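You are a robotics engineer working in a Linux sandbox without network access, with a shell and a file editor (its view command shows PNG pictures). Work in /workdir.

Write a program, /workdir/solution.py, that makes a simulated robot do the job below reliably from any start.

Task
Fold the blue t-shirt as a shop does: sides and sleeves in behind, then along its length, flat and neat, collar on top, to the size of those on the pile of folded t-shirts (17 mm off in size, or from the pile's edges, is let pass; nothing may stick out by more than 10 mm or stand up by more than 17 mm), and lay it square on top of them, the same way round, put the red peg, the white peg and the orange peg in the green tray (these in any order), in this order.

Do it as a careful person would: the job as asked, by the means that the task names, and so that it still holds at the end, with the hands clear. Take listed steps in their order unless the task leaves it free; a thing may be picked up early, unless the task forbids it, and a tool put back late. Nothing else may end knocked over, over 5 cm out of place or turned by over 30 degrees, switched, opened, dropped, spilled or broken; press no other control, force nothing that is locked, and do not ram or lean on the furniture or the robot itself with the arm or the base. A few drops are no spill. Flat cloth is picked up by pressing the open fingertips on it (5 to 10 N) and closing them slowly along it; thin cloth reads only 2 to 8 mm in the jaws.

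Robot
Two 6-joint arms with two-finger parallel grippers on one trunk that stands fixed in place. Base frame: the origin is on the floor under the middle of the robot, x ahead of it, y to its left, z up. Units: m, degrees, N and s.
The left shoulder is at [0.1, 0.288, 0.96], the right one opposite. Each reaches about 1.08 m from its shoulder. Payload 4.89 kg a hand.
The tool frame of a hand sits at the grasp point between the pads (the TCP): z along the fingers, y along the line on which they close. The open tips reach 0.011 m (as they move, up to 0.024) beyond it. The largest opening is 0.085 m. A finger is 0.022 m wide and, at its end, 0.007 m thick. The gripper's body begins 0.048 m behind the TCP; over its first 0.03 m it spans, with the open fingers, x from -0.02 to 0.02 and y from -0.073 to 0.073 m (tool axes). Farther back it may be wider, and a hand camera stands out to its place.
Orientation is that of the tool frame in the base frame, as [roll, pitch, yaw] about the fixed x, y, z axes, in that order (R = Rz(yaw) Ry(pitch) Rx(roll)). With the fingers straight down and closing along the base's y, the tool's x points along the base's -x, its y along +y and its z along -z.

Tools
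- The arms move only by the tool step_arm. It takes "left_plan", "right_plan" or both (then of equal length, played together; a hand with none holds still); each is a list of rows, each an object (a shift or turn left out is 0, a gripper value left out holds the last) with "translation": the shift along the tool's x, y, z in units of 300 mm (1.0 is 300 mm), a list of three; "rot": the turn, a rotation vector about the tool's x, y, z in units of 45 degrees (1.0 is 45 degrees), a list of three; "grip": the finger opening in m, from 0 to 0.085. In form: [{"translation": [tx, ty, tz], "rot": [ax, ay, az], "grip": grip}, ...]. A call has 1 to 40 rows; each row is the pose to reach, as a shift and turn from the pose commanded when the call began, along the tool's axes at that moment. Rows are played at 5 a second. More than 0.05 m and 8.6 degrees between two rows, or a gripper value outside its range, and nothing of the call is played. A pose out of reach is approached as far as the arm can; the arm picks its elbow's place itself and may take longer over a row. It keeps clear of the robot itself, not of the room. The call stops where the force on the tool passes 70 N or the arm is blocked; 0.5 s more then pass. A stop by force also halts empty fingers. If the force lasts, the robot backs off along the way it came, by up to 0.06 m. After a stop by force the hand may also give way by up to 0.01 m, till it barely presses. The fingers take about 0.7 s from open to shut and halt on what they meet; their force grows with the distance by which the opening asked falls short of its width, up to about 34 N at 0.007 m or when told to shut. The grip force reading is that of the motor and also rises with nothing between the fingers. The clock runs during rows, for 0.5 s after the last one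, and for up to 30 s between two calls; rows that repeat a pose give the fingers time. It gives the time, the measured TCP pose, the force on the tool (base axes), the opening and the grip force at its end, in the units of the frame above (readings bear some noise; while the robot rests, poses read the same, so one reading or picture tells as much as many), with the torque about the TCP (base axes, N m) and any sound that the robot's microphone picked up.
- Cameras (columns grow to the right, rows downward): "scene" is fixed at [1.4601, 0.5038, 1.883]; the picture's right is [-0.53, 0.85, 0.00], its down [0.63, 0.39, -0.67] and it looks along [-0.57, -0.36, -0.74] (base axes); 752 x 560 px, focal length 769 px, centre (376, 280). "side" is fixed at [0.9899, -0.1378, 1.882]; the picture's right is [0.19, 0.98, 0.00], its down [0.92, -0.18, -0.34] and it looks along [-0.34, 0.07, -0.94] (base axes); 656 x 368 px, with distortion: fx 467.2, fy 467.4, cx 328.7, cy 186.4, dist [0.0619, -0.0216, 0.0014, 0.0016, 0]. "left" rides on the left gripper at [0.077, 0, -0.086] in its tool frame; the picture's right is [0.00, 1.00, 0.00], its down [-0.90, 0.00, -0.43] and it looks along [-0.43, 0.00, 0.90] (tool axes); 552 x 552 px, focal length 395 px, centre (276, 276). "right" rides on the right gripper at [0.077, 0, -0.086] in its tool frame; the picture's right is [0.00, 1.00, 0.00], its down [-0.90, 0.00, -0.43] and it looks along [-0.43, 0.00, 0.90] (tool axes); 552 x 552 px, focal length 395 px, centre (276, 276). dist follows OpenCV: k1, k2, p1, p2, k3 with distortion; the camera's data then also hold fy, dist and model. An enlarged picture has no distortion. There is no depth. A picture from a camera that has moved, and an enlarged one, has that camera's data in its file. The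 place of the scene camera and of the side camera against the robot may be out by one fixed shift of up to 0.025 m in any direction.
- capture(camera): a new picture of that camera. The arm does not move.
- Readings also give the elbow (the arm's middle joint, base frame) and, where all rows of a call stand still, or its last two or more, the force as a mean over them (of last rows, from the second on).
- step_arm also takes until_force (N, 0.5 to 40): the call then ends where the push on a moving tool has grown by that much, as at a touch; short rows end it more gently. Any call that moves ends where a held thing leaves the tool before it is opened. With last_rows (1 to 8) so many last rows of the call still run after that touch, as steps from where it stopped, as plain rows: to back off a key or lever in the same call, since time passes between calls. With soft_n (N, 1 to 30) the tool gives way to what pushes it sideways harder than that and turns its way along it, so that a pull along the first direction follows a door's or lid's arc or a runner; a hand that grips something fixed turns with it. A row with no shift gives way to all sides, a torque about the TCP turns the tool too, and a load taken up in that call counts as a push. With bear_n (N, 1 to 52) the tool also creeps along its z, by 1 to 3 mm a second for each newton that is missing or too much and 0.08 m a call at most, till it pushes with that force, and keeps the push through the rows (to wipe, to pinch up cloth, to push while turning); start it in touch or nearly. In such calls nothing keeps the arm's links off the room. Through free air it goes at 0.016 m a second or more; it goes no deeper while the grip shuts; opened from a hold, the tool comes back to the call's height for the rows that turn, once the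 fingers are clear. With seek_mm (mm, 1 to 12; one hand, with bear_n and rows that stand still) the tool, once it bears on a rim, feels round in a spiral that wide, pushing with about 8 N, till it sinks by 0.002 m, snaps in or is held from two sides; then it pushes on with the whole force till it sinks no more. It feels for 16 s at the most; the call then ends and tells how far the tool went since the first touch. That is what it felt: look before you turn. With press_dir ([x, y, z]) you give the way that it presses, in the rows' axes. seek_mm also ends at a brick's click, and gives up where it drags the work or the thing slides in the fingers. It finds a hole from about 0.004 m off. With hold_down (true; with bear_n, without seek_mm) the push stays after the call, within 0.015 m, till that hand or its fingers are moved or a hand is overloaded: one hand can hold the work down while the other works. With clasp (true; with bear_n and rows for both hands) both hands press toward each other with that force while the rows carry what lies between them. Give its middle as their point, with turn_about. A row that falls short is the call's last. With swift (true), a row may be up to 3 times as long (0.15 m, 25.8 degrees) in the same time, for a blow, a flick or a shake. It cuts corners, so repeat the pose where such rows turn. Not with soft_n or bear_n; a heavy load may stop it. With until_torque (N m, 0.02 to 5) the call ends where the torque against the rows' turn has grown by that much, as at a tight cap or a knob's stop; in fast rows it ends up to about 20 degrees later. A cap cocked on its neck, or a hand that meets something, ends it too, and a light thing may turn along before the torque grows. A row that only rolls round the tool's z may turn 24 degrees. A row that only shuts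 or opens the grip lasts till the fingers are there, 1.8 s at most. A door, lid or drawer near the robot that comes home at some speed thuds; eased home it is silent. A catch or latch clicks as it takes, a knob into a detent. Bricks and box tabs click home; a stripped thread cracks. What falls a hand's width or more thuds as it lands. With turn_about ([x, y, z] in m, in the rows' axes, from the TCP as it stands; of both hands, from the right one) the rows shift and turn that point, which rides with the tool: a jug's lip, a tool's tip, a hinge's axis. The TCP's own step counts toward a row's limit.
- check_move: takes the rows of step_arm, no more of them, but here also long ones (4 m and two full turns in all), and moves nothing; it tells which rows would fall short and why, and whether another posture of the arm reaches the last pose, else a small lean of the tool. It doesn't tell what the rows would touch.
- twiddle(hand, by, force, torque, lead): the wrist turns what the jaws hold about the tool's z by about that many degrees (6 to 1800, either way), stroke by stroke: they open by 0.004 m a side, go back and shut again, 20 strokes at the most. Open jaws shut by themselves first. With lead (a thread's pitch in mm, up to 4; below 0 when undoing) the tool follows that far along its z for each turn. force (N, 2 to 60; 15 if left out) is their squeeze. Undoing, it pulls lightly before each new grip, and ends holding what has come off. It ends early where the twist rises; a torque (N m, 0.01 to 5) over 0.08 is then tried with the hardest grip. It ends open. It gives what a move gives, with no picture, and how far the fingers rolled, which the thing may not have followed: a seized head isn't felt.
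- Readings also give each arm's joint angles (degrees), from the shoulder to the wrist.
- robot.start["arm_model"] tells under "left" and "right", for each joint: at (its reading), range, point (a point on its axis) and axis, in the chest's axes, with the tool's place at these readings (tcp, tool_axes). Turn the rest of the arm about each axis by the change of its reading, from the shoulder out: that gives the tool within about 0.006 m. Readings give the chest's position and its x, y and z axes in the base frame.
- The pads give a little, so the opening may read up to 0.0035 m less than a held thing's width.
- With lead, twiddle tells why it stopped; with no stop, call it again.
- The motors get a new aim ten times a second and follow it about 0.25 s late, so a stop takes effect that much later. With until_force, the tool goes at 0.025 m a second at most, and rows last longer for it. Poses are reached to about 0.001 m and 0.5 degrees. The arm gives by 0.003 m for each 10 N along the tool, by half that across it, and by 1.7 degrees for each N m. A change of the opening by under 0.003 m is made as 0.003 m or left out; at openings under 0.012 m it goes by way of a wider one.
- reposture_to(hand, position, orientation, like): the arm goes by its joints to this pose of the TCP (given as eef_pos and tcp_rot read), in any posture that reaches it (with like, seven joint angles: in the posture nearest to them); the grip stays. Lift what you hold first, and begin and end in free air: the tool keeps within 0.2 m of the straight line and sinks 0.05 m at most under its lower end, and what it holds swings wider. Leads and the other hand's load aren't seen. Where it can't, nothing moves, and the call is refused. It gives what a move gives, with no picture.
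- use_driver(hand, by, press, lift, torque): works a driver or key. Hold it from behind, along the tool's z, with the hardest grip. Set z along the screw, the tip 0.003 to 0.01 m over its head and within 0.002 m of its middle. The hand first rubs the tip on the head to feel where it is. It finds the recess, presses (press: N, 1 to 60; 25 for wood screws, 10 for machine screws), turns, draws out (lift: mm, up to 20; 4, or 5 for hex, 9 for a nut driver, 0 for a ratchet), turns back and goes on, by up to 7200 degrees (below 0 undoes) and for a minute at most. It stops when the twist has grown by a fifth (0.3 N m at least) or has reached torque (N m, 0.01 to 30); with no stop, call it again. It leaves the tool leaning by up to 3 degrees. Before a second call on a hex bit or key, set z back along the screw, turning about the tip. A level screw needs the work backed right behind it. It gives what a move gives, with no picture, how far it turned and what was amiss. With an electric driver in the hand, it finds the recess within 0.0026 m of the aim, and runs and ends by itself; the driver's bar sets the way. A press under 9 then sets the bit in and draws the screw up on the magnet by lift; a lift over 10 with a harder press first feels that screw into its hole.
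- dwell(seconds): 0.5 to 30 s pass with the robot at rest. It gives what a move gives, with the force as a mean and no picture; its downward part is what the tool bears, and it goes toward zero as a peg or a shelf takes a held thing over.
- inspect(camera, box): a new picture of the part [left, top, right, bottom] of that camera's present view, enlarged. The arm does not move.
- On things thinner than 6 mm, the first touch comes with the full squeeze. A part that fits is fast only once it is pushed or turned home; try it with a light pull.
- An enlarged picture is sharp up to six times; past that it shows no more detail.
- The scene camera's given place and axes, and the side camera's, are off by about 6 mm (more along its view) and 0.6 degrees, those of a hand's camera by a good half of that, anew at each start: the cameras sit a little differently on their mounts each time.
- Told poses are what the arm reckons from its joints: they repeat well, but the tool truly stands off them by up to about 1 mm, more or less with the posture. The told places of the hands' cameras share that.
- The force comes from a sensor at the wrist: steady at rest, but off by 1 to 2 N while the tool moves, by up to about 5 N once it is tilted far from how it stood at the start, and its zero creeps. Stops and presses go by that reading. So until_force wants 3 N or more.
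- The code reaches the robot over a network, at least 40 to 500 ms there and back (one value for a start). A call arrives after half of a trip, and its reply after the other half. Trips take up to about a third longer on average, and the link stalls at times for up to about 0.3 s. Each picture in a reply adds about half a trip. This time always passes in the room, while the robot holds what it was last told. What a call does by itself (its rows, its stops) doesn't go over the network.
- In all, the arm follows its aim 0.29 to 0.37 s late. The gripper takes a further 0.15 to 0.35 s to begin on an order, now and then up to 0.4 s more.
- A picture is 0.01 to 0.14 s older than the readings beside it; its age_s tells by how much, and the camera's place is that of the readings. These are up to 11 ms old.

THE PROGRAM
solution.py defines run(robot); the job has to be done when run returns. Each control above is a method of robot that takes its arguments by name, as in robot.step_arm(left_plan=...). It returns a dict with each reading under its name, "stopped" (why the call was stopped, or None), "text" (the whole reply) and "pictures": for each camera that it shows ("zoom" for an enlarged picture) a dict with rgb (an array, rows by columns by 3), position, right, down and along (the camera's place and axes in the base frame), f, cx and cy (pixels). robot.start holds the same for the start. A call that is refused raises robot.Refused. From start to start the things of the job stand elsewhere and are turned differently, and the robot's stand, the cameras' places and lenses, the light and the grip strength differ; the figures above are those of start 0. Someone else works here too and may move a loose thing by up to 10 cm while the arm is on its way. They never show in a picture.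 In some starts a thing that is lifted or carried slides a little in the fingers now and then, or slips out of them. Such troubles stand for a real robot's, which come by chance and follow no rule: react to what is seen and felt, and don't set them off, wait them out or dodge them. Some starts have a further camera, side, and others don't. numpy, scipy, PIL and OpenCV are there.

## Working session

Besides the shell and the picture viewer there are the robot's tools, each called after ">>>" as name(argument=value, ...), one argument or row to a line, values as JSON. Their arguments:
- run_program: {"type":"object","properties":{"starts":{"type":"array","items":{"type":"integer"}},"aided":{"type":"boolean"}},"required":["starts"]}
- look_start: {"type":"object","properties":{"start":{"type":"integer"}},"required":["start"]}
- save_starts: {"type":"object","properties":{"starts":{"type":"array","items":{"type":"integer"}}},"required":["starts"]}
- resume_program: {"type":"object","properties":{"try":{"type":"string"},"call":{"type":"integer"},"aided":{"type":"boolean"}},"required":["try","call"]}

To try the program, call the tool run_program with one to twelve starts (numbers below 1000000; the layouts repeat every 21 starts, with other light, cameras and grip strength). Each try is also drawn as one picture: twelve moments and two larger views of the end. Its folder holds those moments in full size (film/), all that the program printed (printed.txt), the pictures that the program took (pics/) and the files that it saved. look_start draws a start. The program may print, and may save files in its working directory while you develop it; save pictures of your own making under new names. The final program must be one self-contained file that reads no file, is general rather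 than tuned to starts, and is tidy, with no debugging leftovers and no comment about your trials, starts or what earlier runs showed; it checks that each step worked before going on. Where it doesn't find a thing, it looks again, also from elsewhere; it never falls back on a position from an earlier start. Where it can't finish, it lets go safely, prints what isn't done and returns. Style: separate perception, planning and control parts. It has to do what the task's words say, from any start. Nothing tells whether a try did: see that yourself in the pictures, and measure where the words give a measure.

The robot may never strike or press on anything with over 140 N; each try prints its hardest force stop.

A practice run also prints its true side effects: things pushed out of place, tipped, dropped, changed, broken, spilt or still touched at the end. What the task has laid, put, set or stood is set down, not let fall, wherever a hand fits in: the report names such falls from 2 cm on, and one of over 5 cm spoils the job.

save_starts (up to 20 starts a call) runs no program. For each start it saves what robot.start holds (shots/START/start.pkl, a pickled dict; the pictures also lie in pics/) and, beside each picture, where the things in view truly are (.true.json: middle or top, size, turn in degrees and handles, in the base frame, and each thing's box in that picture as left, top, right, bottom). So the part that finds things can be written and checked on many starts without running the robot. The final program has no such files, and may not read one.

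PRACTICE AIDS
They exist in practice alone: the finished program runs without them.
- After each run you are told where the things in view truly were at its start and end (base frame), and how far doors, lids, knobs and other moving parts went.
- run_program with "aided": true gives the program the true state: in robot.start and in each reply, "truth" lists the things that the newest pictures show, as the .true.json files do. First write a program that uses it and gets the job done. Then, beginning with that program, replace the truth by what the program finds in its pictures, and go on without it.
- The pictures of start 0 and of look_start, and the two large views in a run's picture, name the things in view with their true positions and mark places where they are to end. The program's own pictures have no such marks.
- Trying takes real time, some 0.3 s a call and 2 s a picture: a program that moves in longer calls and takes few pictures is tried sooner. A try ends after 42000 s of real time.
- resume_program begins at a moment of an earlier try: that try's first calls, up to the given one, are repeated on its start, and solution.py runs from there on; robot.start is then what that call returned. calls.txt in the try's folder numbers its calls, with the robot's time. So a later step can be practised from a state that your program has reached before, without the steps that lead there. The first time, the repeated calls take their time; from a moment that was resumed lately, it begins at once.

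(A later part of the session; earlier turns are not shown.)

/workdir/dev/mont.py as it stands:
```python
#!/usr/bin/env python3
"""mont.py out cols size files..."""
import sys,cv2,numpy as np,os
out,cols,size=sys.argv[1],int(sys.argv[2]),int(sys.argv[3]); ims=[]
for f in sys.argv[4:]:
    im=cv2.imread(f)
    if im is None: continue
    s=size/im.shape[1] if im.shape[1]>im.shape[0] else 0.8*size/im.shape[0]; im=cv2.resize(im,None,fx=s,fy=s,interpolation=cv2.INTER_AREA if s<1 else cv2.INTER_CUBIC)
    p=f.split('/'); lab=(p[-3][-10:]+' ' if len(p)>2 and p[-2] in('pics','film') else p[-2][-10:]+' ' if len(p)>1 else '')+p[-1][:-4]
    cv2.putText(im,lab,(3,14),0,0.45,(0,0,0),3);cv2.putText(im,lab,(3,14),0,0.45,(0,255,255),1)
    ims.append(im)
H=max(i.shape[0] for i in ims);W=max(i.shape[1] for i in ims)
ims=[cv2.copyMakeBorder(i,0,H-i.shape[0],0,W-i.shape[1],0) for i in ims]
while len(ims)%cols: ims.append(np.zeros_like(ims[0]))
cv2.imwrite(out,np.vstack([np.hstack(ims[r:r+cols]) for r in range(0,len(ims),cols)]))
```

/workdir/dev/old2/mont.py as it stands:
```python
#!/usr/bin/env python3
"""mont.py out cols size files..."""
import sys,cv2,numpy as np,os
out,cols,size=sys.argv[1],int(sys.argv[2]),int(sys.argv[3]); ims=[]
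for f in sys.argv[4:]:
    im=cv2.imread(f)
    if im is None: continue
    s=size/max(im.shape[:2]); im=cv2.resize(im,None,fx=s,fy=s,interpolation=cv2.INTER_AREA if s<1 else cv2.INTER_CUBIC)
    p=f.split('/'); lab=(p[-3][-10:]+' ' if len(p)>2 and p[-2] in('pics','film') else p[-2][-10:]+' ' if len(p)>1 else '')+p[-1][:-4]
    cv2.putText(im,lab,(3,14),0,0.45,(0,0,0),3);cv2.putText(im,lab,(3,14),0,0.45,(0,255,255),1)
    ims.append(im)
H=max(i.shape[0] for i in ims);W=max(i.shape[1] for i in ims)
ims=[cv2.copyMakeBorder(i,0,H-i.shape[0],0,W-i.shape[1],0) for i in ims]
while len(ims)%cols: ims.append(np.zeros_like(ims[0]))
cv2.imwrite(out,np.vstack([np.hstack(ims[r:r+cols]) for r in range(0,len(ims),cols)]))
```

>>> run_program(
  starts=[96,97,98,99,100,101,102,103,104,105,106,107],
)

```text
start 96: the program ran to its end; ended at 2224 s after 1133 calls; force stops 0; side effects: none; picture: runs/032_start96/film.png
truly, at the start (base frame, m): blue t-shirt middle [0.896, 0.055, 0.775], its own corners (two of the hem, then the upper outer ends) [[0.943, 0.033, 0.747], [0.878, 0.041, 0.747], [0.81, 0.038, 0.747], [0.962, 0.09, 0.747]], the middle of its top edge [0.841, 0.072, 0.768], 21% lying open; red peg middle [0.742, 0.236, 0.748], turned 20.0 degrees; peg dish top [0.68, -0.74, 0.744], turned -90.0 degrees; white peg middle [0.683, 0.124, 0.748], turned -101.0 degrees; orange peg middle [0.784, -0.164, 0.748], turned 38.0 degrees; wicker basket middle [0.897, 0.05, 0.775], turned -2.0 degrees
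truly, at the end (base frame, m): blue t-shirt middle [0.896, -0.607, 0.793], its own corners (two of the hem, then the upper outer ends) [[0.971, -0.557, 0.791], [0.968, -0.622, 0.788], [0.941, -0.55, 0.796], [0.958, -0.589, 0.787]], the middle of its top edge [1.011, -0.599, 0.782], 28% lying open; red peg middle [0.7, -0.745, 0.752], turned -90.0 degrees; peg dish top [0.677, -0.74, 0.744], turned -90.0 degrees; white peg middle [0.645, -0.745, 0.752], turned 91.0 degrees; orange peg middle [0.673, -0.743, 0.752], turned -90.0 degrees; green tray middle [0.677, -0.74, 0.757], turned -90.0 degrees
Not done: folding the t-shirt onto the pile; the t-shirt does not lie square on the pile.

start 97: the program ran to its end; ended at 1764 s after 925 calls; force stops 0; side effects: none; picture: runs/032_start97/film.png
truly, at the start (base frame, m): blue t-shirt middle [0.901, 0.024, 0.775], its own corners (two of the hem, then the upper outer ends) [[0.947, 0.001, 0.747], [0.882, 0.011, 0.747], [0.814, 0.01, 0.747], [0.969, 0.057, 0.747]], the middle of its top edge [0.847, 0.043, 0.768], 20% lying open; red peg middle [0.694, 0.08, 0.748], turned 74.0 degrees; peg dish top [0.68, -0.79, 0.744], turned -90.0 degrees; white peg middle [0.667, -0.006, 0.748], turned -12.0 degrees; orange peg middle [0.679, -0.102, 0.748], turned 159.0 degrees
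truly, at the end (base frame, m): blue t-shirt middle [0.904, -0.758, 0.793], its own corners (two of the hem, then the upper outer ends) [[0.962, -0.72, 0.789], [0.98, -0.799, 0.788], [0.934, -0.703, 0.806], [0.976, -0.723, 0.791]], the middle of its top edge [1.02, -0.731, 0.781], 30% lying open; red peg middle [0.712, -0.788, 0.752], turned -90.0 degrees; peg dish top [0.682, -0.79, 0.744], turned -90.0 degrees; white peg middle [0.657, -0.786, 0.752], turned -91.0 degrees; orange peg middle [0.685, -0.785, 0.752], turned 90.0 degrees; green tray middle [0.682, -0.79, 0.757], turned -90.0 degrees

start 98: the program ran to its end; ended at 555 s after 279 calls; force stops 0; side effects: none; picture: runs/032_start98/film.png
truly, at the start (base frame, m): blue t-shirt middle [0.91, 0.088, 0.775], its own corners (two of the hem, then the upper outer ends) [[0.958, 0.069, 0.747], [0.892, 0.074, 0.747], [0.824, 0.067, 0.747], [0.975, 0.127, 0.747]], the middle of its top edge [0.855, 0.103, 0.768], 20% lying open; red peg middle [0.676, 0.232, 0.748], turned 69.0 degrees; peg dish top [0.68, -0.74, 0.744], turned -90.0 degrees; white peg middle [0.654, 0.05, 0.748], turned 11.0 degrees; orange peg middle [0.742, -0.118, 0.748], turned -107.0 degrees
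truly, at the end (base frame, m): blue t-shirt middle [0.957, -0.745, 0.794], its own corners (two of the hem, then the upper outer ends) [[1.023, -0.702, 0.787], [1.04, -0.771, 0.791], [1.021, -0.729, 0.787], [1.01, -0.772, 0.797]], the middle of its top edge [1.072, -0.724, 0.782], 29% lying open; red peg middle [0.707, -0.74, 0.752], turned -90.0 degrees; peg dish top [0.68, -0.74, 0.744], turned -90.0 degrees; white peg middle [0.652, -0.741, 0.752], turned -91.0 degrees; orange peg middle [0.679, -0.741, 0.752], turned 90.0 degrees; green tray middle [0.68, -0.74, 0.757], turned -90.0 degrees

start 99: the program ran to its end; ended at 1834 s after 909 calls; force stops 0; side effects: none; picture: runs/032_start99/film.png
truly, at the start (base frame, m): blue t-shirt middle [0.896, 0.093, 0.775], its own corners (two of the hem, then the upper outer ends) [[0.943, 0.07, 0.747], [0.878, 0.079, 0.747], [0.81, 0.077, 0.747], [0.964, 0.126, 0.747]], the middle of its top edge [0.842, 0.111, 0.768], 21% lying open; red peg middle [0.697, 0.258, 0.748], turned 18.0 degrees; peg dish top [0.68, -0.69, 0.744], turned -90.0 degrees; white peg middle [0.668, 0.156, 0.748], turned -82.0 degrees; orange peg middle [0.739, -0.132, 0.748], turned 7.0 degrees; wicker basket middle [0.897, 0.087, 0.775], turned -3.0 degrees
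truly, at the end (base frame, m): blue t-shirt middle [0.893, -0.703, 0.793], its own corners (two of the hem, then the upper outer ends) [[0.972, -0.697, 0.791], [0.951, -0.759, 0.79], [0.956, -0.695, 0.8], [0.947, -0.621, 0.785]], the middle of its top edge [1.01, -0.716, 0.781], 30% lying open; red peg middle [0.715, -0.685, 0.752], turned -90.0 degrees; peg dish top [0.684, -0.69, 0.744], turned -90.0 degrees; white peg middle [0.66, -0.684, 0.752], turned 90.0 degrees; orange peg middle [0.687, -0.684, 0.752], turned -91.0 degrees; green tray middle [0.684, -0.69, 0.757], turned -90.0 degrees

start 100: the program ran to its end; ended at 288 s after 155 calls; force stops 0; side effects: child tee on the floor; picture: runs/032_start100/film.png
truly, at the start (base frame, m): blue t-shirt middle [0.896, -0.003, 0.775], its own corners (two of the hem, then the upper outer ends) [[0.948, -0.011, 0.747], [0.883, -0.021, 0.747], [0.818, -0.043, 0.747], [0.951, 0.049, 0.747]], the middle of its top edge [0.839, -0.002, 0.768], 20% lying open; red peg middle [0.667, 0.075, 0.748], turned 26.0 degrees; peg dish top [0.68, -0.79, 0.744], turned -90.0 degrees; white peg middle [0.654, -0.018, 0.748], turned -30.0 degrees; orange peg middle [0.651, -0.157, 0.748], turned -72.0 degrees; wicker basket middle [0.899, -0.008, 0.775], turned 14.0 degrees
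truly, at the end (base frame, m): blue t-shirt middle [0.661, 0.28, 0.022], its own corners (two of the hem, then the upper outer ends) [[0.656, 0.35, 0.034], [0.765, 0.254, 0.053], [0.804, 0.238, 0.001], [0.594, 0.224, 0.025]], the middle of its top edge [0.654, 0.316, 0.002], 24% lying open; red peg middle [0.651, -0.521, 0.748], turned 0.0 degrees; peg dish top [0.68, -0.79, 0.744], turned -90.0 degrees; white peg middle [0.651, -0.471, 0.748], turned 0.0 degrees; orange peg middle [0.65, -0.421, 0.748], turned -180.0 degrees; green tray middle [0.68, -0.79, 0.757], turned -90.0 degrees
Not done: folding the t-shirt onto the pile; the t-shirt was not found.
Not done: putting the pegs in the tray, which comes after the t-shirt.

start 101: the program ran to its end; ended at 1437 s after 719 calls; force stops 0; side effects: none; picture: runs/032_start101/film.png
truly, at the start (base frame, m): blue t-shirt middle [0.897, 0.342, 0.775], its own corners (two of the hem, then the upper outer ends) [[0.948, 0.329, 0.747], [0.882, 0.324, 0.747], [0.816, 0.309, 0.747], [0.956, 0.389, 0.747]], the middle of its top edge [0.841, 0.348, 0.768], 20% lying open; red peg middle [0.654, 0.402, 0.748], turned -11.0 degrees; peg dish top [0.68, -0.49, 0.744], turned -90.0 degrees; white peg middle [0.65, 0.263, 0.748], turned 30.0 degrees; orange peg middle [0.73, 0.083, 0.748], turned -49.0 degrees; wicker basket middle [0.899, 0.337, 0.775], turned 9.0 degrees
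truly, at the end (base frame, m): blue t-shirt middle [0.983, -0.529, 0.794], its own corners (two of the hem, then the upper outer ends) [[1.038, -0.484, 0.79], [1.065, -0.552, 0.792], [1.052, -0.557, 0.792], [1.029, -0.563, 0.802]], the middle of its top edge [1.104, -0.536, 0.787], 30% lying open; red peg middle [0.653, -0.488, 0.752], turned -90.0 degrees; peg dish top [0.68, -0.49, 0.744], turned -90.0 degrees; white peg middle [0.683, -0.489, 0.752], turned -93.0 degrees; orange peg middle [0.708, -0.49, 0.752], turned -90.0 degrees; green tray middle [0.68, -0.49, 0.757], turned -90.0 degrees

start 102: the program ran to its end; ended at 1442 s after 769 calls; force stops 0; side effects: none; picture: runs/032_start102/film.png
truly, at the start (base frame, m): blue t-shirt middle [0.876, 0.43, 0.775], its own corners (two of the hem, then the upper outer ends) [[0.921, 0.403, 0.747], [0.857, 0.418, 0.747], [0.789, 0.422, 0.747], [0.947, 0.458, 0.747]], the middle of its top edge [0.824, 0.453, 0.768], 20% lying open; red peg middle [0.645, 0.436, 0.748], turned 163.0 degrees; peg dish top [0.68, -0.39, 0.744], turned -90.0 degrees; white peg middle [0.645, 0.377, 0.748], turned 8.0 degrees; orange peg middle [0.683, 0.153, 0.748], turned -135.0 degrees
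truly, at the end (base frame, m): blue t-shirt middle [0.91, -0.427, 0.793], its own corners (two of the hem, then the upper outer ends) [[0.932, -0.358, 0.788], [0.979, -0.432, 0.791], [0.956, -0.402, 0.787], [0.973, -0.44, 0.803]], the middle of its top edge [1.036, -0.383, 0.774], 32% lying open; red peg middle [0.706, -0.391, 0.752], turned -90.0 degrees; peg dish top [0.679, -0.39, 0.744], turned -90.0 degrees; white peg middle [0.65, -0.388, 0.752], turned 90.0 degrees; orange peg middle [0.678, -0.387, 0.752], turned -90.0 degrees; green tray middle [0.679, -0.39, 0.757], turned -90.0 degrees

start 103: the program ran to its end; ended at 620 s after 316 calls; force stops 0; side effects: none; picture: runs/032_start103/film.png
truly, at the start (base frame, m): blue t-shirt middle [0.903, 0.049, 0.775], its own corners (two of the hem, then the upper outer ends) [[0.953, 0.033, 0.747], [0.887, 0.033, 0.747], [0.82, 0.021, 0.747], [0.965, 0.092, 0.747]], the middle of its top edge [0.847, 0.059, 0.768], 20% lying open; red peg middle [0.671, 0.146, 0.748], turned -78.0 degrees; peg dish top [0.68, -0.79, 0.744], turned -90.0 degrees; white peg middle [0.667, 0.01, 0.748], turned -6.0 degrees; orange peg middle [0.653, -0.075, 0.748], turned 91.0 degrees
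truly, at the end (base frame, m): blue t-shirt middle [0.932, -0.689, 0.793], its own corners (two of the hem, then the upper outer ends) [[1.006, -0.695, 0.792], [0.972, -0.757, 0.79], [0.998, -0.676, 0.801], [1.012, -0.643, 0.792]], the middle of its top edge [1.046, -0.729, 0.78], 31% lying open; red peg middle [0.711, -0.789, 0.752], turned 90.0 degrees; peg dish top [0.681, -0.79, 0.744], turned -90.0 degrees; white peg middle [0.656, -0.79, 0.752], turned -90.0 degrees; orange peg middle [0.684, -0.789, 0.752], turned -92.0 degrees; green tray middle [0.681, -0.79, 0.757], turned -90.0 degrees

start 104: the program ran to its end; ended at 714 s after 382 calls; force stops 0; side effects: none; picture: runs/032_start104/film.png
truly, at the start (base frame, m): blue t-shirt middle [0.916, 0.237, 0.775], its own corners (two of the hem, then the upper outer ends) [[0.963, 0.214, 0.747], [0.898, 0.224, 0.747], [0.83, 0.223, 0.747], [0.984, 0.27, 0.747]], the middle of its top edge [0.863, 0.256, 0.768], 21% lying open; red peg middle [0.685, 0.32, 0.748], turned 176.0 degrees; peg dish top [0.68, -0.59, 0.744], turned -90.0 degrees; white peg middle [0.662, 0.202, 0.748], turned 28.0 degrees; orange peg middle [0.666, 0.062, 0.748], turned 4.0 degrees; green tray middle [0.68, -0.59, 0.757], turned -90.0 degrees
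truly, at the end (base frame, m): blue t-shirt middle [0.97, -0.59, 0.794], its own corners (two of the hem, then the upper outer ends) [[1.056, -0.57, 0.792], [1.034, -0.615, 0.791], [1.017, -0.562, 0.8], [1.037, -0.563, 0.791]], the middle of its top edge [1.081, -0.607, 0.783], 28% lying open; red peg middle [0.703, -0.589, 0.752], turned 90.0 degrees; peg dish top [0.678, -0.59, 0.744], turned -90.0 degrees; white peg middle [0.679, -0.595, 0.752], turned -85.0 degrees; orange peg middle [0.648, -0.592, 0.752], turned -90.0 degrees; green tray middle [0.678, -0.59, 0.757], turned -90.0 degrees

start 105: the program ran to its end; ended at 1983 s after 990 calls; force stops 0; side effects: none; picture: runs/032_start105/film.png
truly, at the start (base frame, m): blue t-shirt middle [0.955, 0.29, 0.775], its own corners (two of the hem, then the upper outer ends) [[1.0, 0.264, 0.747], [0.935, 0.277, 0.747], [0.867, 0.279, 0.747], [1.024, 0.32, 0.747]], the middle of its top edge [0.902, 0.311, 0.768], 20% lying open; red peg middle [0.733, 0.391, 0.748], turned -5.0 degrees; peg dish top [0.73, -0.54, 0.744], turned -90.0 degrees; white peg middle [0.71, 0.256, 0.748], turned -8.0 degrees; orange peg middle [0.808, 0.061, 0.748], turned 2.0 degrees
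truly, at the end (base frame, m): blue t-shirt middle [1.032, -0.424, 0.793], its own corners (two of the hem, then the upper outer ends) [[1.108, -0.438, 0.792], [1.094, -0.481, 0.79], [1.083, -0.381, 0.801], [1.101, -0.406, 0.797]], the middle of its top edge [1.146, -0.439, 0.783], 29% lying open; red peg middle [0.736, -0.533, 0.752], turned -89.0 degrees; peg dish top [0.732, -0.54, 0.744], turned -90.0 degrees; white peg middle [0.709, -0.531, 0.752], turned -91.0 degrees; orange peg middle [0.764, -0.535, 0.752], turned -91.0 degrees; green tray middle [0.732, -0.54, 0.757], turned -90.0 degrees

start 106: the program ran to its end; ended at 1493 s after 668 calls; force stops 0; side effects: none; picture: runs/032_start106/film.png
truly, at the start (base frame, m): blue t-shirt middle [0.91, 0.085, 0.775], its own corners (two of the hem, then the upper outer ends) [[0.962, 0.08, 0.747], [0.897, 0.066, 0.747], [0.834, 0.04, 0.747], [0.961, 0.141, 0.747]], the middle of its top edge [0.853, 0.083, 0.768], 20% lying open; red peg middle [0.669, 0.201, 0.748], turned 158.0 degrees; peg dish top [0.68, -0.74, 0.744], turned -90.0 degrees; white peg middle [0.656, 0.079, 0.748], turned -20.0 degrees; orange peg middle [0.666, 0.008, 0.748], turned -10.0 degrees; folded red t-shirt middle [0.936, -0.622, 0.771], turned -74.0 degrees
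truly, at the end (base frame, m): blue t-shirt middle [0.925, -0.62, 0.793], its own corners (two of the hem, then the upper outer ends) [[0.986, -0.564, 0.787], [1.012, -0.636, 0.791], [0.997, -0.604, 0.788], [0.976, -0.662, 0.796]], the middle of its top edge [1.035, -0.581, 0.781], 28% lying open; red peg middle [0.705, -0.738, 0.752], turned 90.0 degrees; peg dish top [0.679, -0.74, 0.744], turned -90.0 degrees; white peg middle [0.65, -0.741, 0.752], turned -90.0 degrees; orange peg middle [0.676, -0.741, 0.752], turned -89.0 degrees; green tray middle [0.679, -0.74, 0.757], turned -90.0 degrees

start 107: the program ran to its end; ended at 972 s after 518 calls; force stops 0; side effects: none; picture: runs/032_start107/film.png
truly, at the start (base frame, m): blue t-shirt middle [0.957, 0.379, 0.775], its own corners (two of the hem, then the upper outer ends) [[0.998, 0.346, 0.747], [0.936, 0.37, 0.747], [0.87, 0.384, 0.747], [1.031, 0.396, 0.747]], the middle of its top edge [0.909, 0.409, 0.768], 20% lying open; red peg middle [0.734, 0.434, 0.748], turned -92.0 degrees; peg dish top [0.73, -0.44, 0.744], turned -90.0 degrees; white peg middle [0.712, 0.353, 0.748], turned -2.0 degrees; orange peg middle [0.691, 0.177, 0.748], turned -88.0 degrees
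truly, at the end (base frame, m): blue t-shirt middle [0.974, -0.47, 0.794], its own corners (two of the hem, then the upper outer ends) [[1.046, -0.475, 0.791], [1.036, -0.513, 0.788], [1.023, -0.443, 0.798], [1.034, -0.474, 0.791]], the middle of its top edge [1.089, -0.488, 0.783], 29% lying open; red peg middle [0.758, -0.442, 0.752], turned 90.0 degrees; peg dish top [0.73, -0.44, 0.744], turned -90.0 degrees; white peg middle [0.703, -0.441, 0.752], turned -90.0 degrees; orange peg middle [0.73, -0.442, 0.752], turned -92.0 degrees; green tray middle [0.73, -0.44, 0.757], turned -90.0 degrees
```

```bash
cd /workdir; for s in 96 97 98 99 101 102 103 104 105 106 107; do echo "== $s"; grep -E "TROUBLE|NOT DONE|   off|ZOOM" runs/032_start$s/log.txt | sed "s/TROUBLE Trouble('the t-shirt//; s/TROUBLE Trouble('//" | cut -c1-140; done
```

```text
== 96
 is not folded neatly to size') ['fold_length', 'see_folded']
the first side is not folded straight') ['fold_first_side']
#436 ZOOM on None
 is not folded neatly to size') ['check_stack', 'check_stack', 'see_folded']
the first side is not folded straight') ['fold_first_side']
the first side is not folded straight') ['fold_first_side']
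 did not land flat') ['fold_first_side']
#1035 ZOOM on None
   off [-0.008  0.001] 2.5984827917609437 0.017368495234000567 0.0
 does not lie square on the pile') ['check_stack', 'check_stack']
NOT DONE folding the t-shirt onto the pile the t-shirt does not lie square on the pile
== 97
 is not folded neatly to size') ['fold_length', 'see_folded']
 is not folded neatly to size') ['fold_length', 'see_folded']
 is not folded neatly to size') ['fold_length', 'see_folded']
#812 ZOOM on None
   off [-0.001  0.001] -0.5328320168806044 0.005820547697561601 0.0006393004389995544
== 98
#174 ZOOM on None
   off [-0.003  0.   ] 1.177742033439074 0.006132033709967621 0.0
== 99
 is not folded neatly to size') ['beside_pile', 'see_folded']
 is not folded neatly to size') ['beside_pile', 'see_folded']
 is not folded neatly to size') ['fold_length', 'see_folded']
 is not folded neatly to size') ['fold_length', 'see_folded']
#819 ZOOM on None
   off [ 0.009 -0.001] -1.6611439553496439 0.013720462507098241 0.004248348708088143
== 101
 is not folded neatly to size') ['fold_length', 'see_folded']
 is not folded neatly to size') ['beside_pile', 'see_folded']
 is not folded neatly to size') ['beside_pile', 'see_folded']
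#608 ZOOM on None
   off [0.004 0.004] -0.4069308585035287 0.006827359276881606 0.003234233325560984
== 102
 is not folded neatly to size') ['fold_length', 'see_folded']
 is not folded neatly to size') ['fold_length', 'see_folded']
 is not folded neatly to size') ['fold_length', 'see_folded']
#633 ZOOM on None
   off [-0.002  0.002] 0.6732089716579139 0.006085508793656005 0.0
== 103
#209 ZOOM on None
   off [ 0.004 -0.001] -0.46344913966572676 0.006086299584015006 0.0
== 104
#272 ZOOM on None
   off [-0.003  0.002] 0.6819914750936391 0.0065832320149316614 0.0
== 105
 is not folded neatly to size') ['fold_length', 'see_folded']
 is not folded neatly to size') ['fold_second_side', 'see_folded']
#560 ZOOM on None
 is not folded neatly to size') ['check_stack', 'check_stack', 'see_folded']
the first side is not folded straight') ['fold_first_side']
 is not folded neatly to size') ['fold_length', 'see_folded']
#885 ZOOM on None
   off [0.006 0.002] -1.792054527893015 0.010969800888331521 0.0
== 106
 is not folded neatly to size') ['fold_length', 'see_folded']
the first side is not folded straight') ['fold_first_side']
 is not folded neatly to size') ['fold_length', 'see_folded']
#568 ZOOM on None
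   off [-0.007  0.001] -0.11263981131162382 0.012431771097757296 0.0
== 107
 is not folded neatly to size') ['fold_length', 'see_folded']
 is not folded neatly to size') ['fold_length', 'see_folded']
#387 ZOOM on None
   off [0.004 0.011] 0.504320034925172 0.014146742059828132 0.0
```

```bash
cd /workdir && n=$(grep -n "PIC .* state" runs/032_start100/log.txt | head -1 | cut -d: -f1); tail -n +$n runs/032_start100/log.txt | grep -v scan | cut -c1-250 | head -70
```

```text
#50 PIC right state
#51 t104+3.8 7r R142 | l [0.84  0.051 1.085] [ -1   9 -11] F[-0.1  0.8 -0.5] w0.0853  
#52 PIC left basket
#53 t108+3.6 3r R147 | l [ 0.888 -0.005  0.868] [-27  20 -10] F[-0.4 -0.3  0.1] w0.0407  
#54 t112+3.8 4r R210 | l [ 0.888 -0.005  0.798] [-27  20 -10] F[-0.3  0.8  0.6] w0.0407  
#55 t118+5.9 1r R398 | l [ 0.888 -0.005  0.798] [-27  20 -10] F[-0.3  1.   1.1] w0.0043  
#56 t119+1.7 4r R445 | l [ 0.887 -0.006  0.898] [-27  20 -10] F[ 0.1  0.1 -1. ] w0.0043  
#57 t122+2.1 6r R491 | l [ 0.847 -0.006  1.219] [-28  51 -27] F[ 0.3  0.7 -1.7] w0.0043  
#58 t124+2.2 6r R535 | l [ 0.722 -0.026  1.249] [-34  51 -34] F[ 1.1  1.1 -1.4] w0.0043  
#59 t126+2.6 8r R588 | r [ 0.671 -0.187  0.95 ] [73 17 53] F[-0.3  0.4 -0.7] w0.0853  
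#60 PIC right hang
#61 t129+2.3 5r R633 | r [ 0.569 -0.1    0.95 ] [26 51 24] F[ 0.3 -0.8 -0.8] w0.0853  
#62 PIC right hang
   lowest (array([ 0.741, -0.05 ,  0.861]), array([0.012, 0.009]))
#63 t131+2.5 2r R678 | r [ 0.686 -0.091  0.873] [36 57 41] F[ 0.3 -0.3 -1.2] w0.0504  
#64 t133+2.0 5r R714 | r [ 0.759 -0.036  0.873] [36 57 41] F[ 0.1 -0.6 -0.7] w0.0504  
#65 t136+2.7 1r R772 | r [ 0.759 -0.037  0.874] [36 57 41] F[ 0.5 -0.7 -0.8] w0.0032  
#66 t139+3.2 11r R864 | l [0.751 0.125 1.155] [-23  49 -20] F[ 0.4 -0.6  0.8] w0.0043 | r [ 0.75  -0.167  1.325] [20 64 23] F[ 0.7  1.9 -3. ] w0.0032  
#67 t140+1.5 3r R914 | l [0.751 0.126 1.159] [-23  49 -20] F[ 0.3  0.6 -0.2] w0.0284  
#68 t142+1.3 2r R948 | l [0.715 0.141 1.189] [-23  49 -20] F[ 0.2  1.2 -0.5] w0.0284  
#69 t144+2.1 6r R1001  
#70 t146+2.0 5r R1037 | r [ 0.719 -0.407  1.37 ] [ 1 70  2] F[ 0.6  0.4 -1.5] w0.0032  
#71 t148+2.4 7r R1109 | l [0.822 0.058 1.145] [ -1   9 -10] F[0.3 0.2 0. ] w0.0853  
#72 PIC left the_basket
   found basket [ 0.896 -0.008] 14
#73 t151+2.5 4r R1178 | l [0.774 0.08  0.842] [14 21  6] F[-1.   0.3  0.5] w0.0504  
#74 t154+3.0 3r R1244 | l [0.774 0.08  0.792] [14 21  6] F[-0.2 -0.2  0.4] w0.0504  
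#75 t156+2.1 1r R1297 | l [0.774 0.08  0.792] [14 21  6] F[-0.3 -0.6  0.5] w0.006  
#76 t160+4.3 17r R1408 | l [1.046 0.258 0.792] [ 0 21  0] F[-16.   -2.3   0. ] w0.006  
#77 t163+2.6 1r R1470 | l [1.046 0.259 0.792] [ 0 21  0] F[-0.7 -0.5  0.5] w0.04  
#78 t164+1.5 3r R1503 | l [1.049 0.259 0.853] [ 0 22  0] F[-1.2  0.2  0.1] w0.04  
#79 t166+1.7 4r R1549 | l [0.97  0.203 1.108] [ -1  27 -10] F[-0.2  0.2 -0.3] w0.0853  
#80 PIC left the_basket
   found basket [1.133 0.139] 0
#81 t169+3.1 7r R1619  
#82 t172+3.1 11r R1689 | r [ 0.72  -0.025  1.371] [31 60 36] F[ 0.5 -0.5 -1.9] w0.0032  
#83 t175+2.6 8r R1735 | l [0.68  0.139 0.95 ] [-76  13 -54] F[ 1.7  3.1 -0.6] w0.0853  
#84 PIC left hang
#85 t177+2.3 5r R1777 | l [0.574 0.056 0.95 ] [-29  49 -27] F[ 1.   0.9 -0.6] w0.0853  
#86 PIC left hang
   lowest (array([ 0.728, -0.07 ,  0.948]), array([0.006, 0.004]))
#87 t180+2.4 2r R1822 | l [ 0.674 -0.021  0.962] [-36  56 -41] F[ 1.1  2.1 -1.1] w0.0504  
#88 t182+2.0 5r R1862 | l [ 0.747 -0.074  0.961] [-36  56 -41] F[ 0.6  2.  -1.4] w0.0504  
#89 t187+5.9 1r R2000 | l [ 0.747 -0.074  0.961] [-36  56 -41] F[ 1.3  2.1 -1.5] w0.002  
#90 t190+2.5 8r R2078 | l [0.802 0.161 1.14 ] [-19  48 -17] F[ 0.  -1.7 -0.4] w0.002 | r [ 0.8   -0.211  1.14 ] [16 50 14] F[ 0.2  1.5 -0.6] w0.0032  
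#91 t192+1.7 17r R2131 | l [0.803 0.172 1.139] [-19  48 -17] F[ 0.2 -2.8 -0.9] w0.002 | r [ 0.8   -0.222  1.141] [16 50 14] F[ 0.2  2.3 -0.8] w0.0032 stopped in row 5 (left hand): the force on the tool changed by as much as was asked; the commanded p
   span 0.39381891345821457
#92 PIC scene dhang
#93 t194+2.7 6r R2215 | l [0.956 0.166 1.061] [-16  43 -12] F[ 0.3 -2.4 -1.1] w0.002 | r [ 0.956 -0.219  1.059] [12 44 10] F[-0.5  1.7 -0.6] w0.0032  
#94 t198+3.6 13r R2323 | l [0.646 0.165 0.757] [-23  19  -8] F[ 0.2 -0.5 -0.7] w0.002 | r [ 0.646 -0.216  0.756] [18 19  7] F[ 0.3  0.6 -0.5] w0.0032  
#95 t199+1.5 3r R2361 | l [0.646 0.165 0.761] [-23  19  -8] F[ 0.1  0.  -0.5] w0.0276 | r [ 0.646 -0.216  0.76 ] [18 19  7] F[-0.5 -0.2 -0.8] w0.028  
#96 t201+1.2 1r R2395 | l [0.63  0.172 0.79 ] [-23  19  -8] F[ 0.1 -0.1 -0.6] w0.028 | r [ 0.629 -0.221  0.79 ] [18 19  7] F[ 0.1 -0.4 -0.9] w0.028  
#97 t203+2.3 6r R2461 | r [ 0.723 -0.087  1.2  ] [0 2 8] F[-0.3  0.1 -0.6] w0.0848  
#98 PIC right state
#99 t205+2.5 4r R2497 | l [0.66  0.801 1.197] [ 0 -9  0] F[0.1 0.2 0. ] w0.0853 | r [0.661 0.    1.201] [ 0 -5  3] F[ 0.3 -0.7  0.2] w0.0848  
#102 t209+3.8 5r R2503 | l [0.66  0.403 1.199] [  0 -10   0] F[1.5 1.2 0.3] w0.0853 | r [ 0.659 -0.4    1.198] [ -1 -10   0] F[-0.1  0.3 -0.2] w0.0848  
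#105 t212+2.7 5r R2507 | l [0.658 0.002 1.202] [ 0 -5 -3] F[ 0.9  0.3 -0.2] w0.0853 | r [ 0.655 -0.8    1.197] [ 0 -9  0] F[-0.4  0.8  0.4] w0.0848  
#108 t217+4.7 8r R2514 | r [ 0.727 -0.088  1.199] [1 2 8] F[-0.6 -0.5 -0.2] w0.0848  
#110 t220+3.5 5r R2519 | l [0.721 0.801 1.196] [0 0 5] F[-0.3  0.6 -0.1] w0.0853 | r [0.72  0.001 1.2  ] [0 2 7] F[-0.4 -0.8 -0.3] w0.0848  
#113 t224+3.9 5r R2524 | l [0.72  0.401 1.201] [  0 -10   0] F[ 0.7  0.1 -0.2] w0.0853 | r [ 0.719 -0.4    1.2  ] [  0 -10   0] F[-0.8 -0.3 -0.4] w0.0848  
#116 t227+3.3 5r R2529 | l [0.719 0.    1.202] [ 0  2 -7] F[0.1 0.8 0.2] w0.0853 | r [ 0.718 -0.799  1.201] [ 0  0 -5] F[-1.  -0.3 -0.5] w0.0848  
#119 t232+4.6 8r R2535 | r [ 0.721 -0.086  1.199] [1 2 7] F[-1.  -0.7 -0.7] w0.0848  
#121 t235+2.8 5r R2538 | l [0.779 0.799 1.2  ] [0 8 8] F[-0.4 -0.3  0.6] w0.0853 | r [0.779 0.001 1.2  ] [ 0 11 10] F[-0.9 -0.6 -0.2] w0.0848  
#124 t238+3.2 5r R2543 | l [0.78  0.4   1.202] [ 0 -5  0] F[ 0.5  0.1 -0.3] w0.0853 | r [ 0.778 -0.399  1.201] [ 0 -5  0] F[-0.2  0.2 -0.8] w0.0848  
#127 t242+3.9 5r R2548 | l [0.78  0.001 1.202] [  0  10 -10] F[ 0.3  0.5 -0.1] w0.0853 | r [ 0.779 -0.799  1.201] [ 0  8 -8] F[-0.5 -0.2 -0.4] w0.0848  
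#130 t246+3.9 8r R2553 | r [ 0.721 -0.084  1.199] [1 2 7] F[-0.3 -0.5 -0.2] w0.0848  
#132 t249+3.7 6r R2558 | l [0.839 0.801 1.201] [ 0 16 11] F[-0.6 -0.1 -0.1] w0.0853 | r [0.839 0.    1.2  ] [ 0 19 13] F[-0.3 -0.4 -0.3] w0.0848  
#135 t253+3.4 5r R2563 | l [0.84  0.4   1.201] [ 0  6 -1] F[ 0.   0.1 -0.1] w0.0853 | r [ 0.839 -0.4    1.2  ] [0 5 0] F[-0.6 -0.4 -0.4] w0.0848  
#138 t256+3.4 5r R2568 | l [0.84  0.001 1.202] [  0  19 -13] F[-0.4  0.6  0. ] w0.0853 | r [ 0.838 -0.8    1.201] [  0  16 -11] F[-0.2 -0.3 -0.5] w0.0848  
NOT DONE folding the t-shirt onto the pile the t-shirt was not found
```

```bash
cd /workdir && ls runs/032_start100/film; python dev/mont.py /tmp/m.png 4 480 runs/032_start100/v084_hang.png runs/032_start100/v086_hang.png runs/032_start100/v092_dhang.png runs/032_start100/v098_state.png $(ls runs/032_start100/film/* | sed -n 7,10p); grep -h -B14 "PIC scene dhang" runs/03[02]*/log.txt runs/029*/log.txt | grep span | awk '{printf "%.2f\n",$2}' | sort | uniq -c
```

```text
00_0s.png
01_24s.png
02_44s.png
03_66s.png
04_84s.png
05_104s.png
06_133s.png
07_160s.png
08_190s.png
09_217s.png
10_256s.png
11_288s.png
      1 0.23
      1 0.27
      1 0.28
      8 0.30
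      4 0.31
      1 0.32
      3 0.33
      1 0.34
      3 0.35
      2 0.36
      1 0.38
      5 0.39
      2 0.40
      8 0.42
      9 0.43
     11 0.44
     14 0.45
     12 0.46
     21 0.47
     21 0.48
     16 0.49
     16 0.50
     10 0.51
      4 0.52
```

View /tmp/m.png

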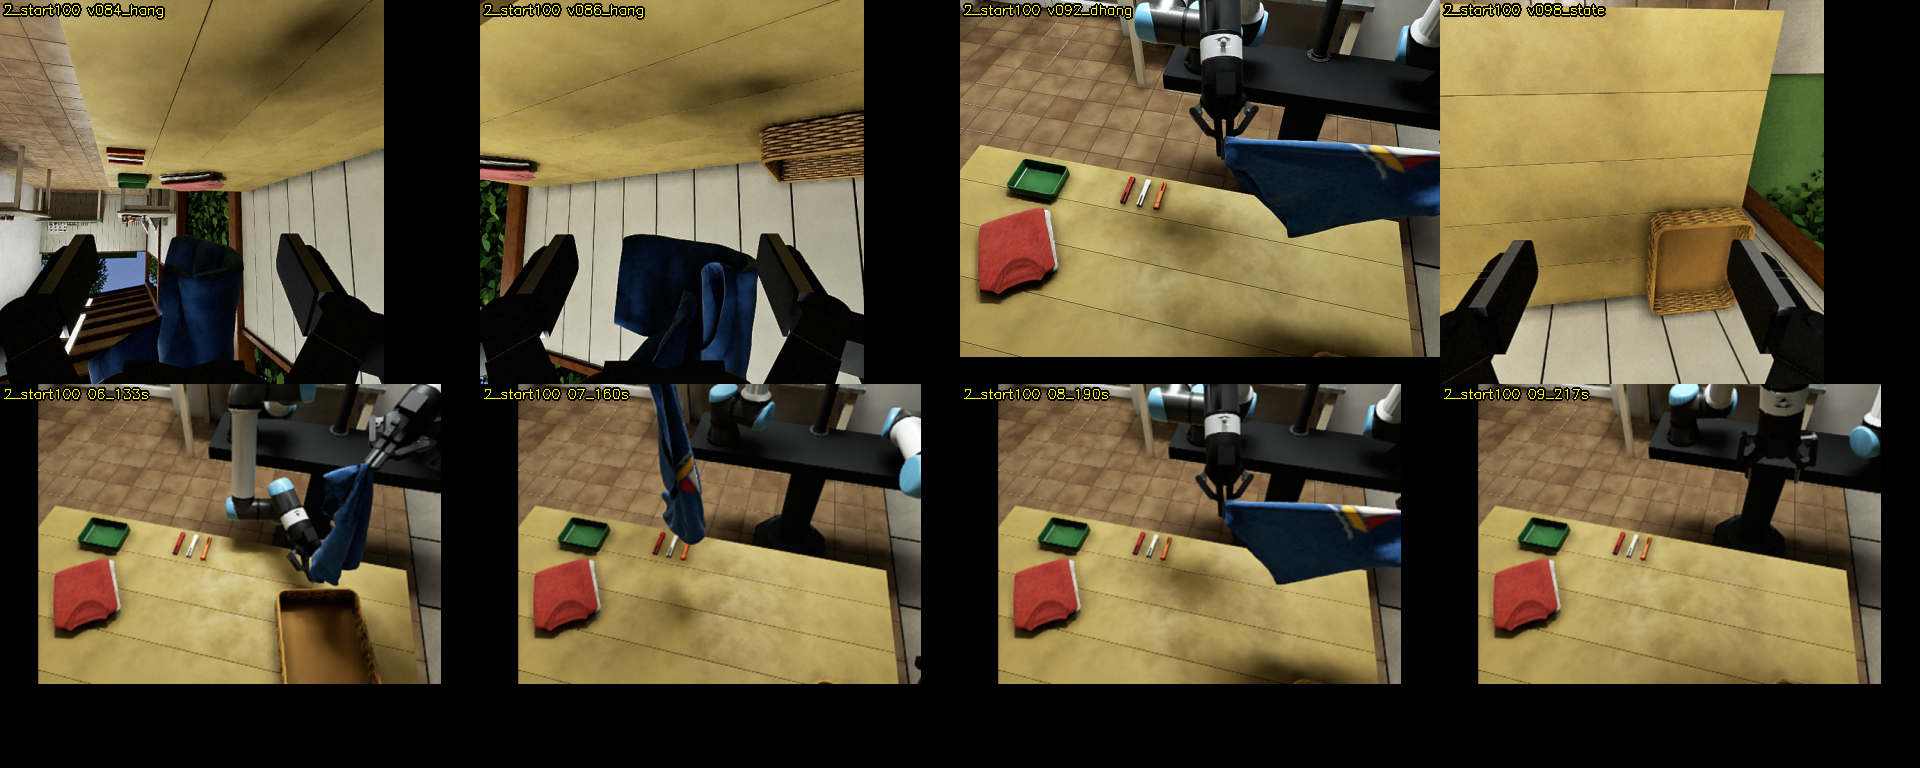

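```bash
cd /workdir && ls && wc -l src/*.py && cat final.sh build.sh
```

```text
__pycache__
build.sh
dev
final.sh
pics
runs
shots
solution.py
src
start0
tmp
  156 src/a_geo.py
  514 src/b_see.py
  261 src/c_plan.py
  119 src/d_arm.py
  323 src/e_table.py
  470 src/f_shirt.py
   28 src/g_run.py
 1871 total
#!/bin/bash
# the file to hand in: src without the development lines
cd /workdir; cat src/*.py | grep -v '#dev$' > solution.py; python -m py_compile solution.py; rm -rf __pycache__
#!/bin/bash
# build.sh [dev/xN.py ...]
cd /workdir; cat src/*.py dev/z_dev.py "$@" > solution.py; python -m py_compile solution.py
```

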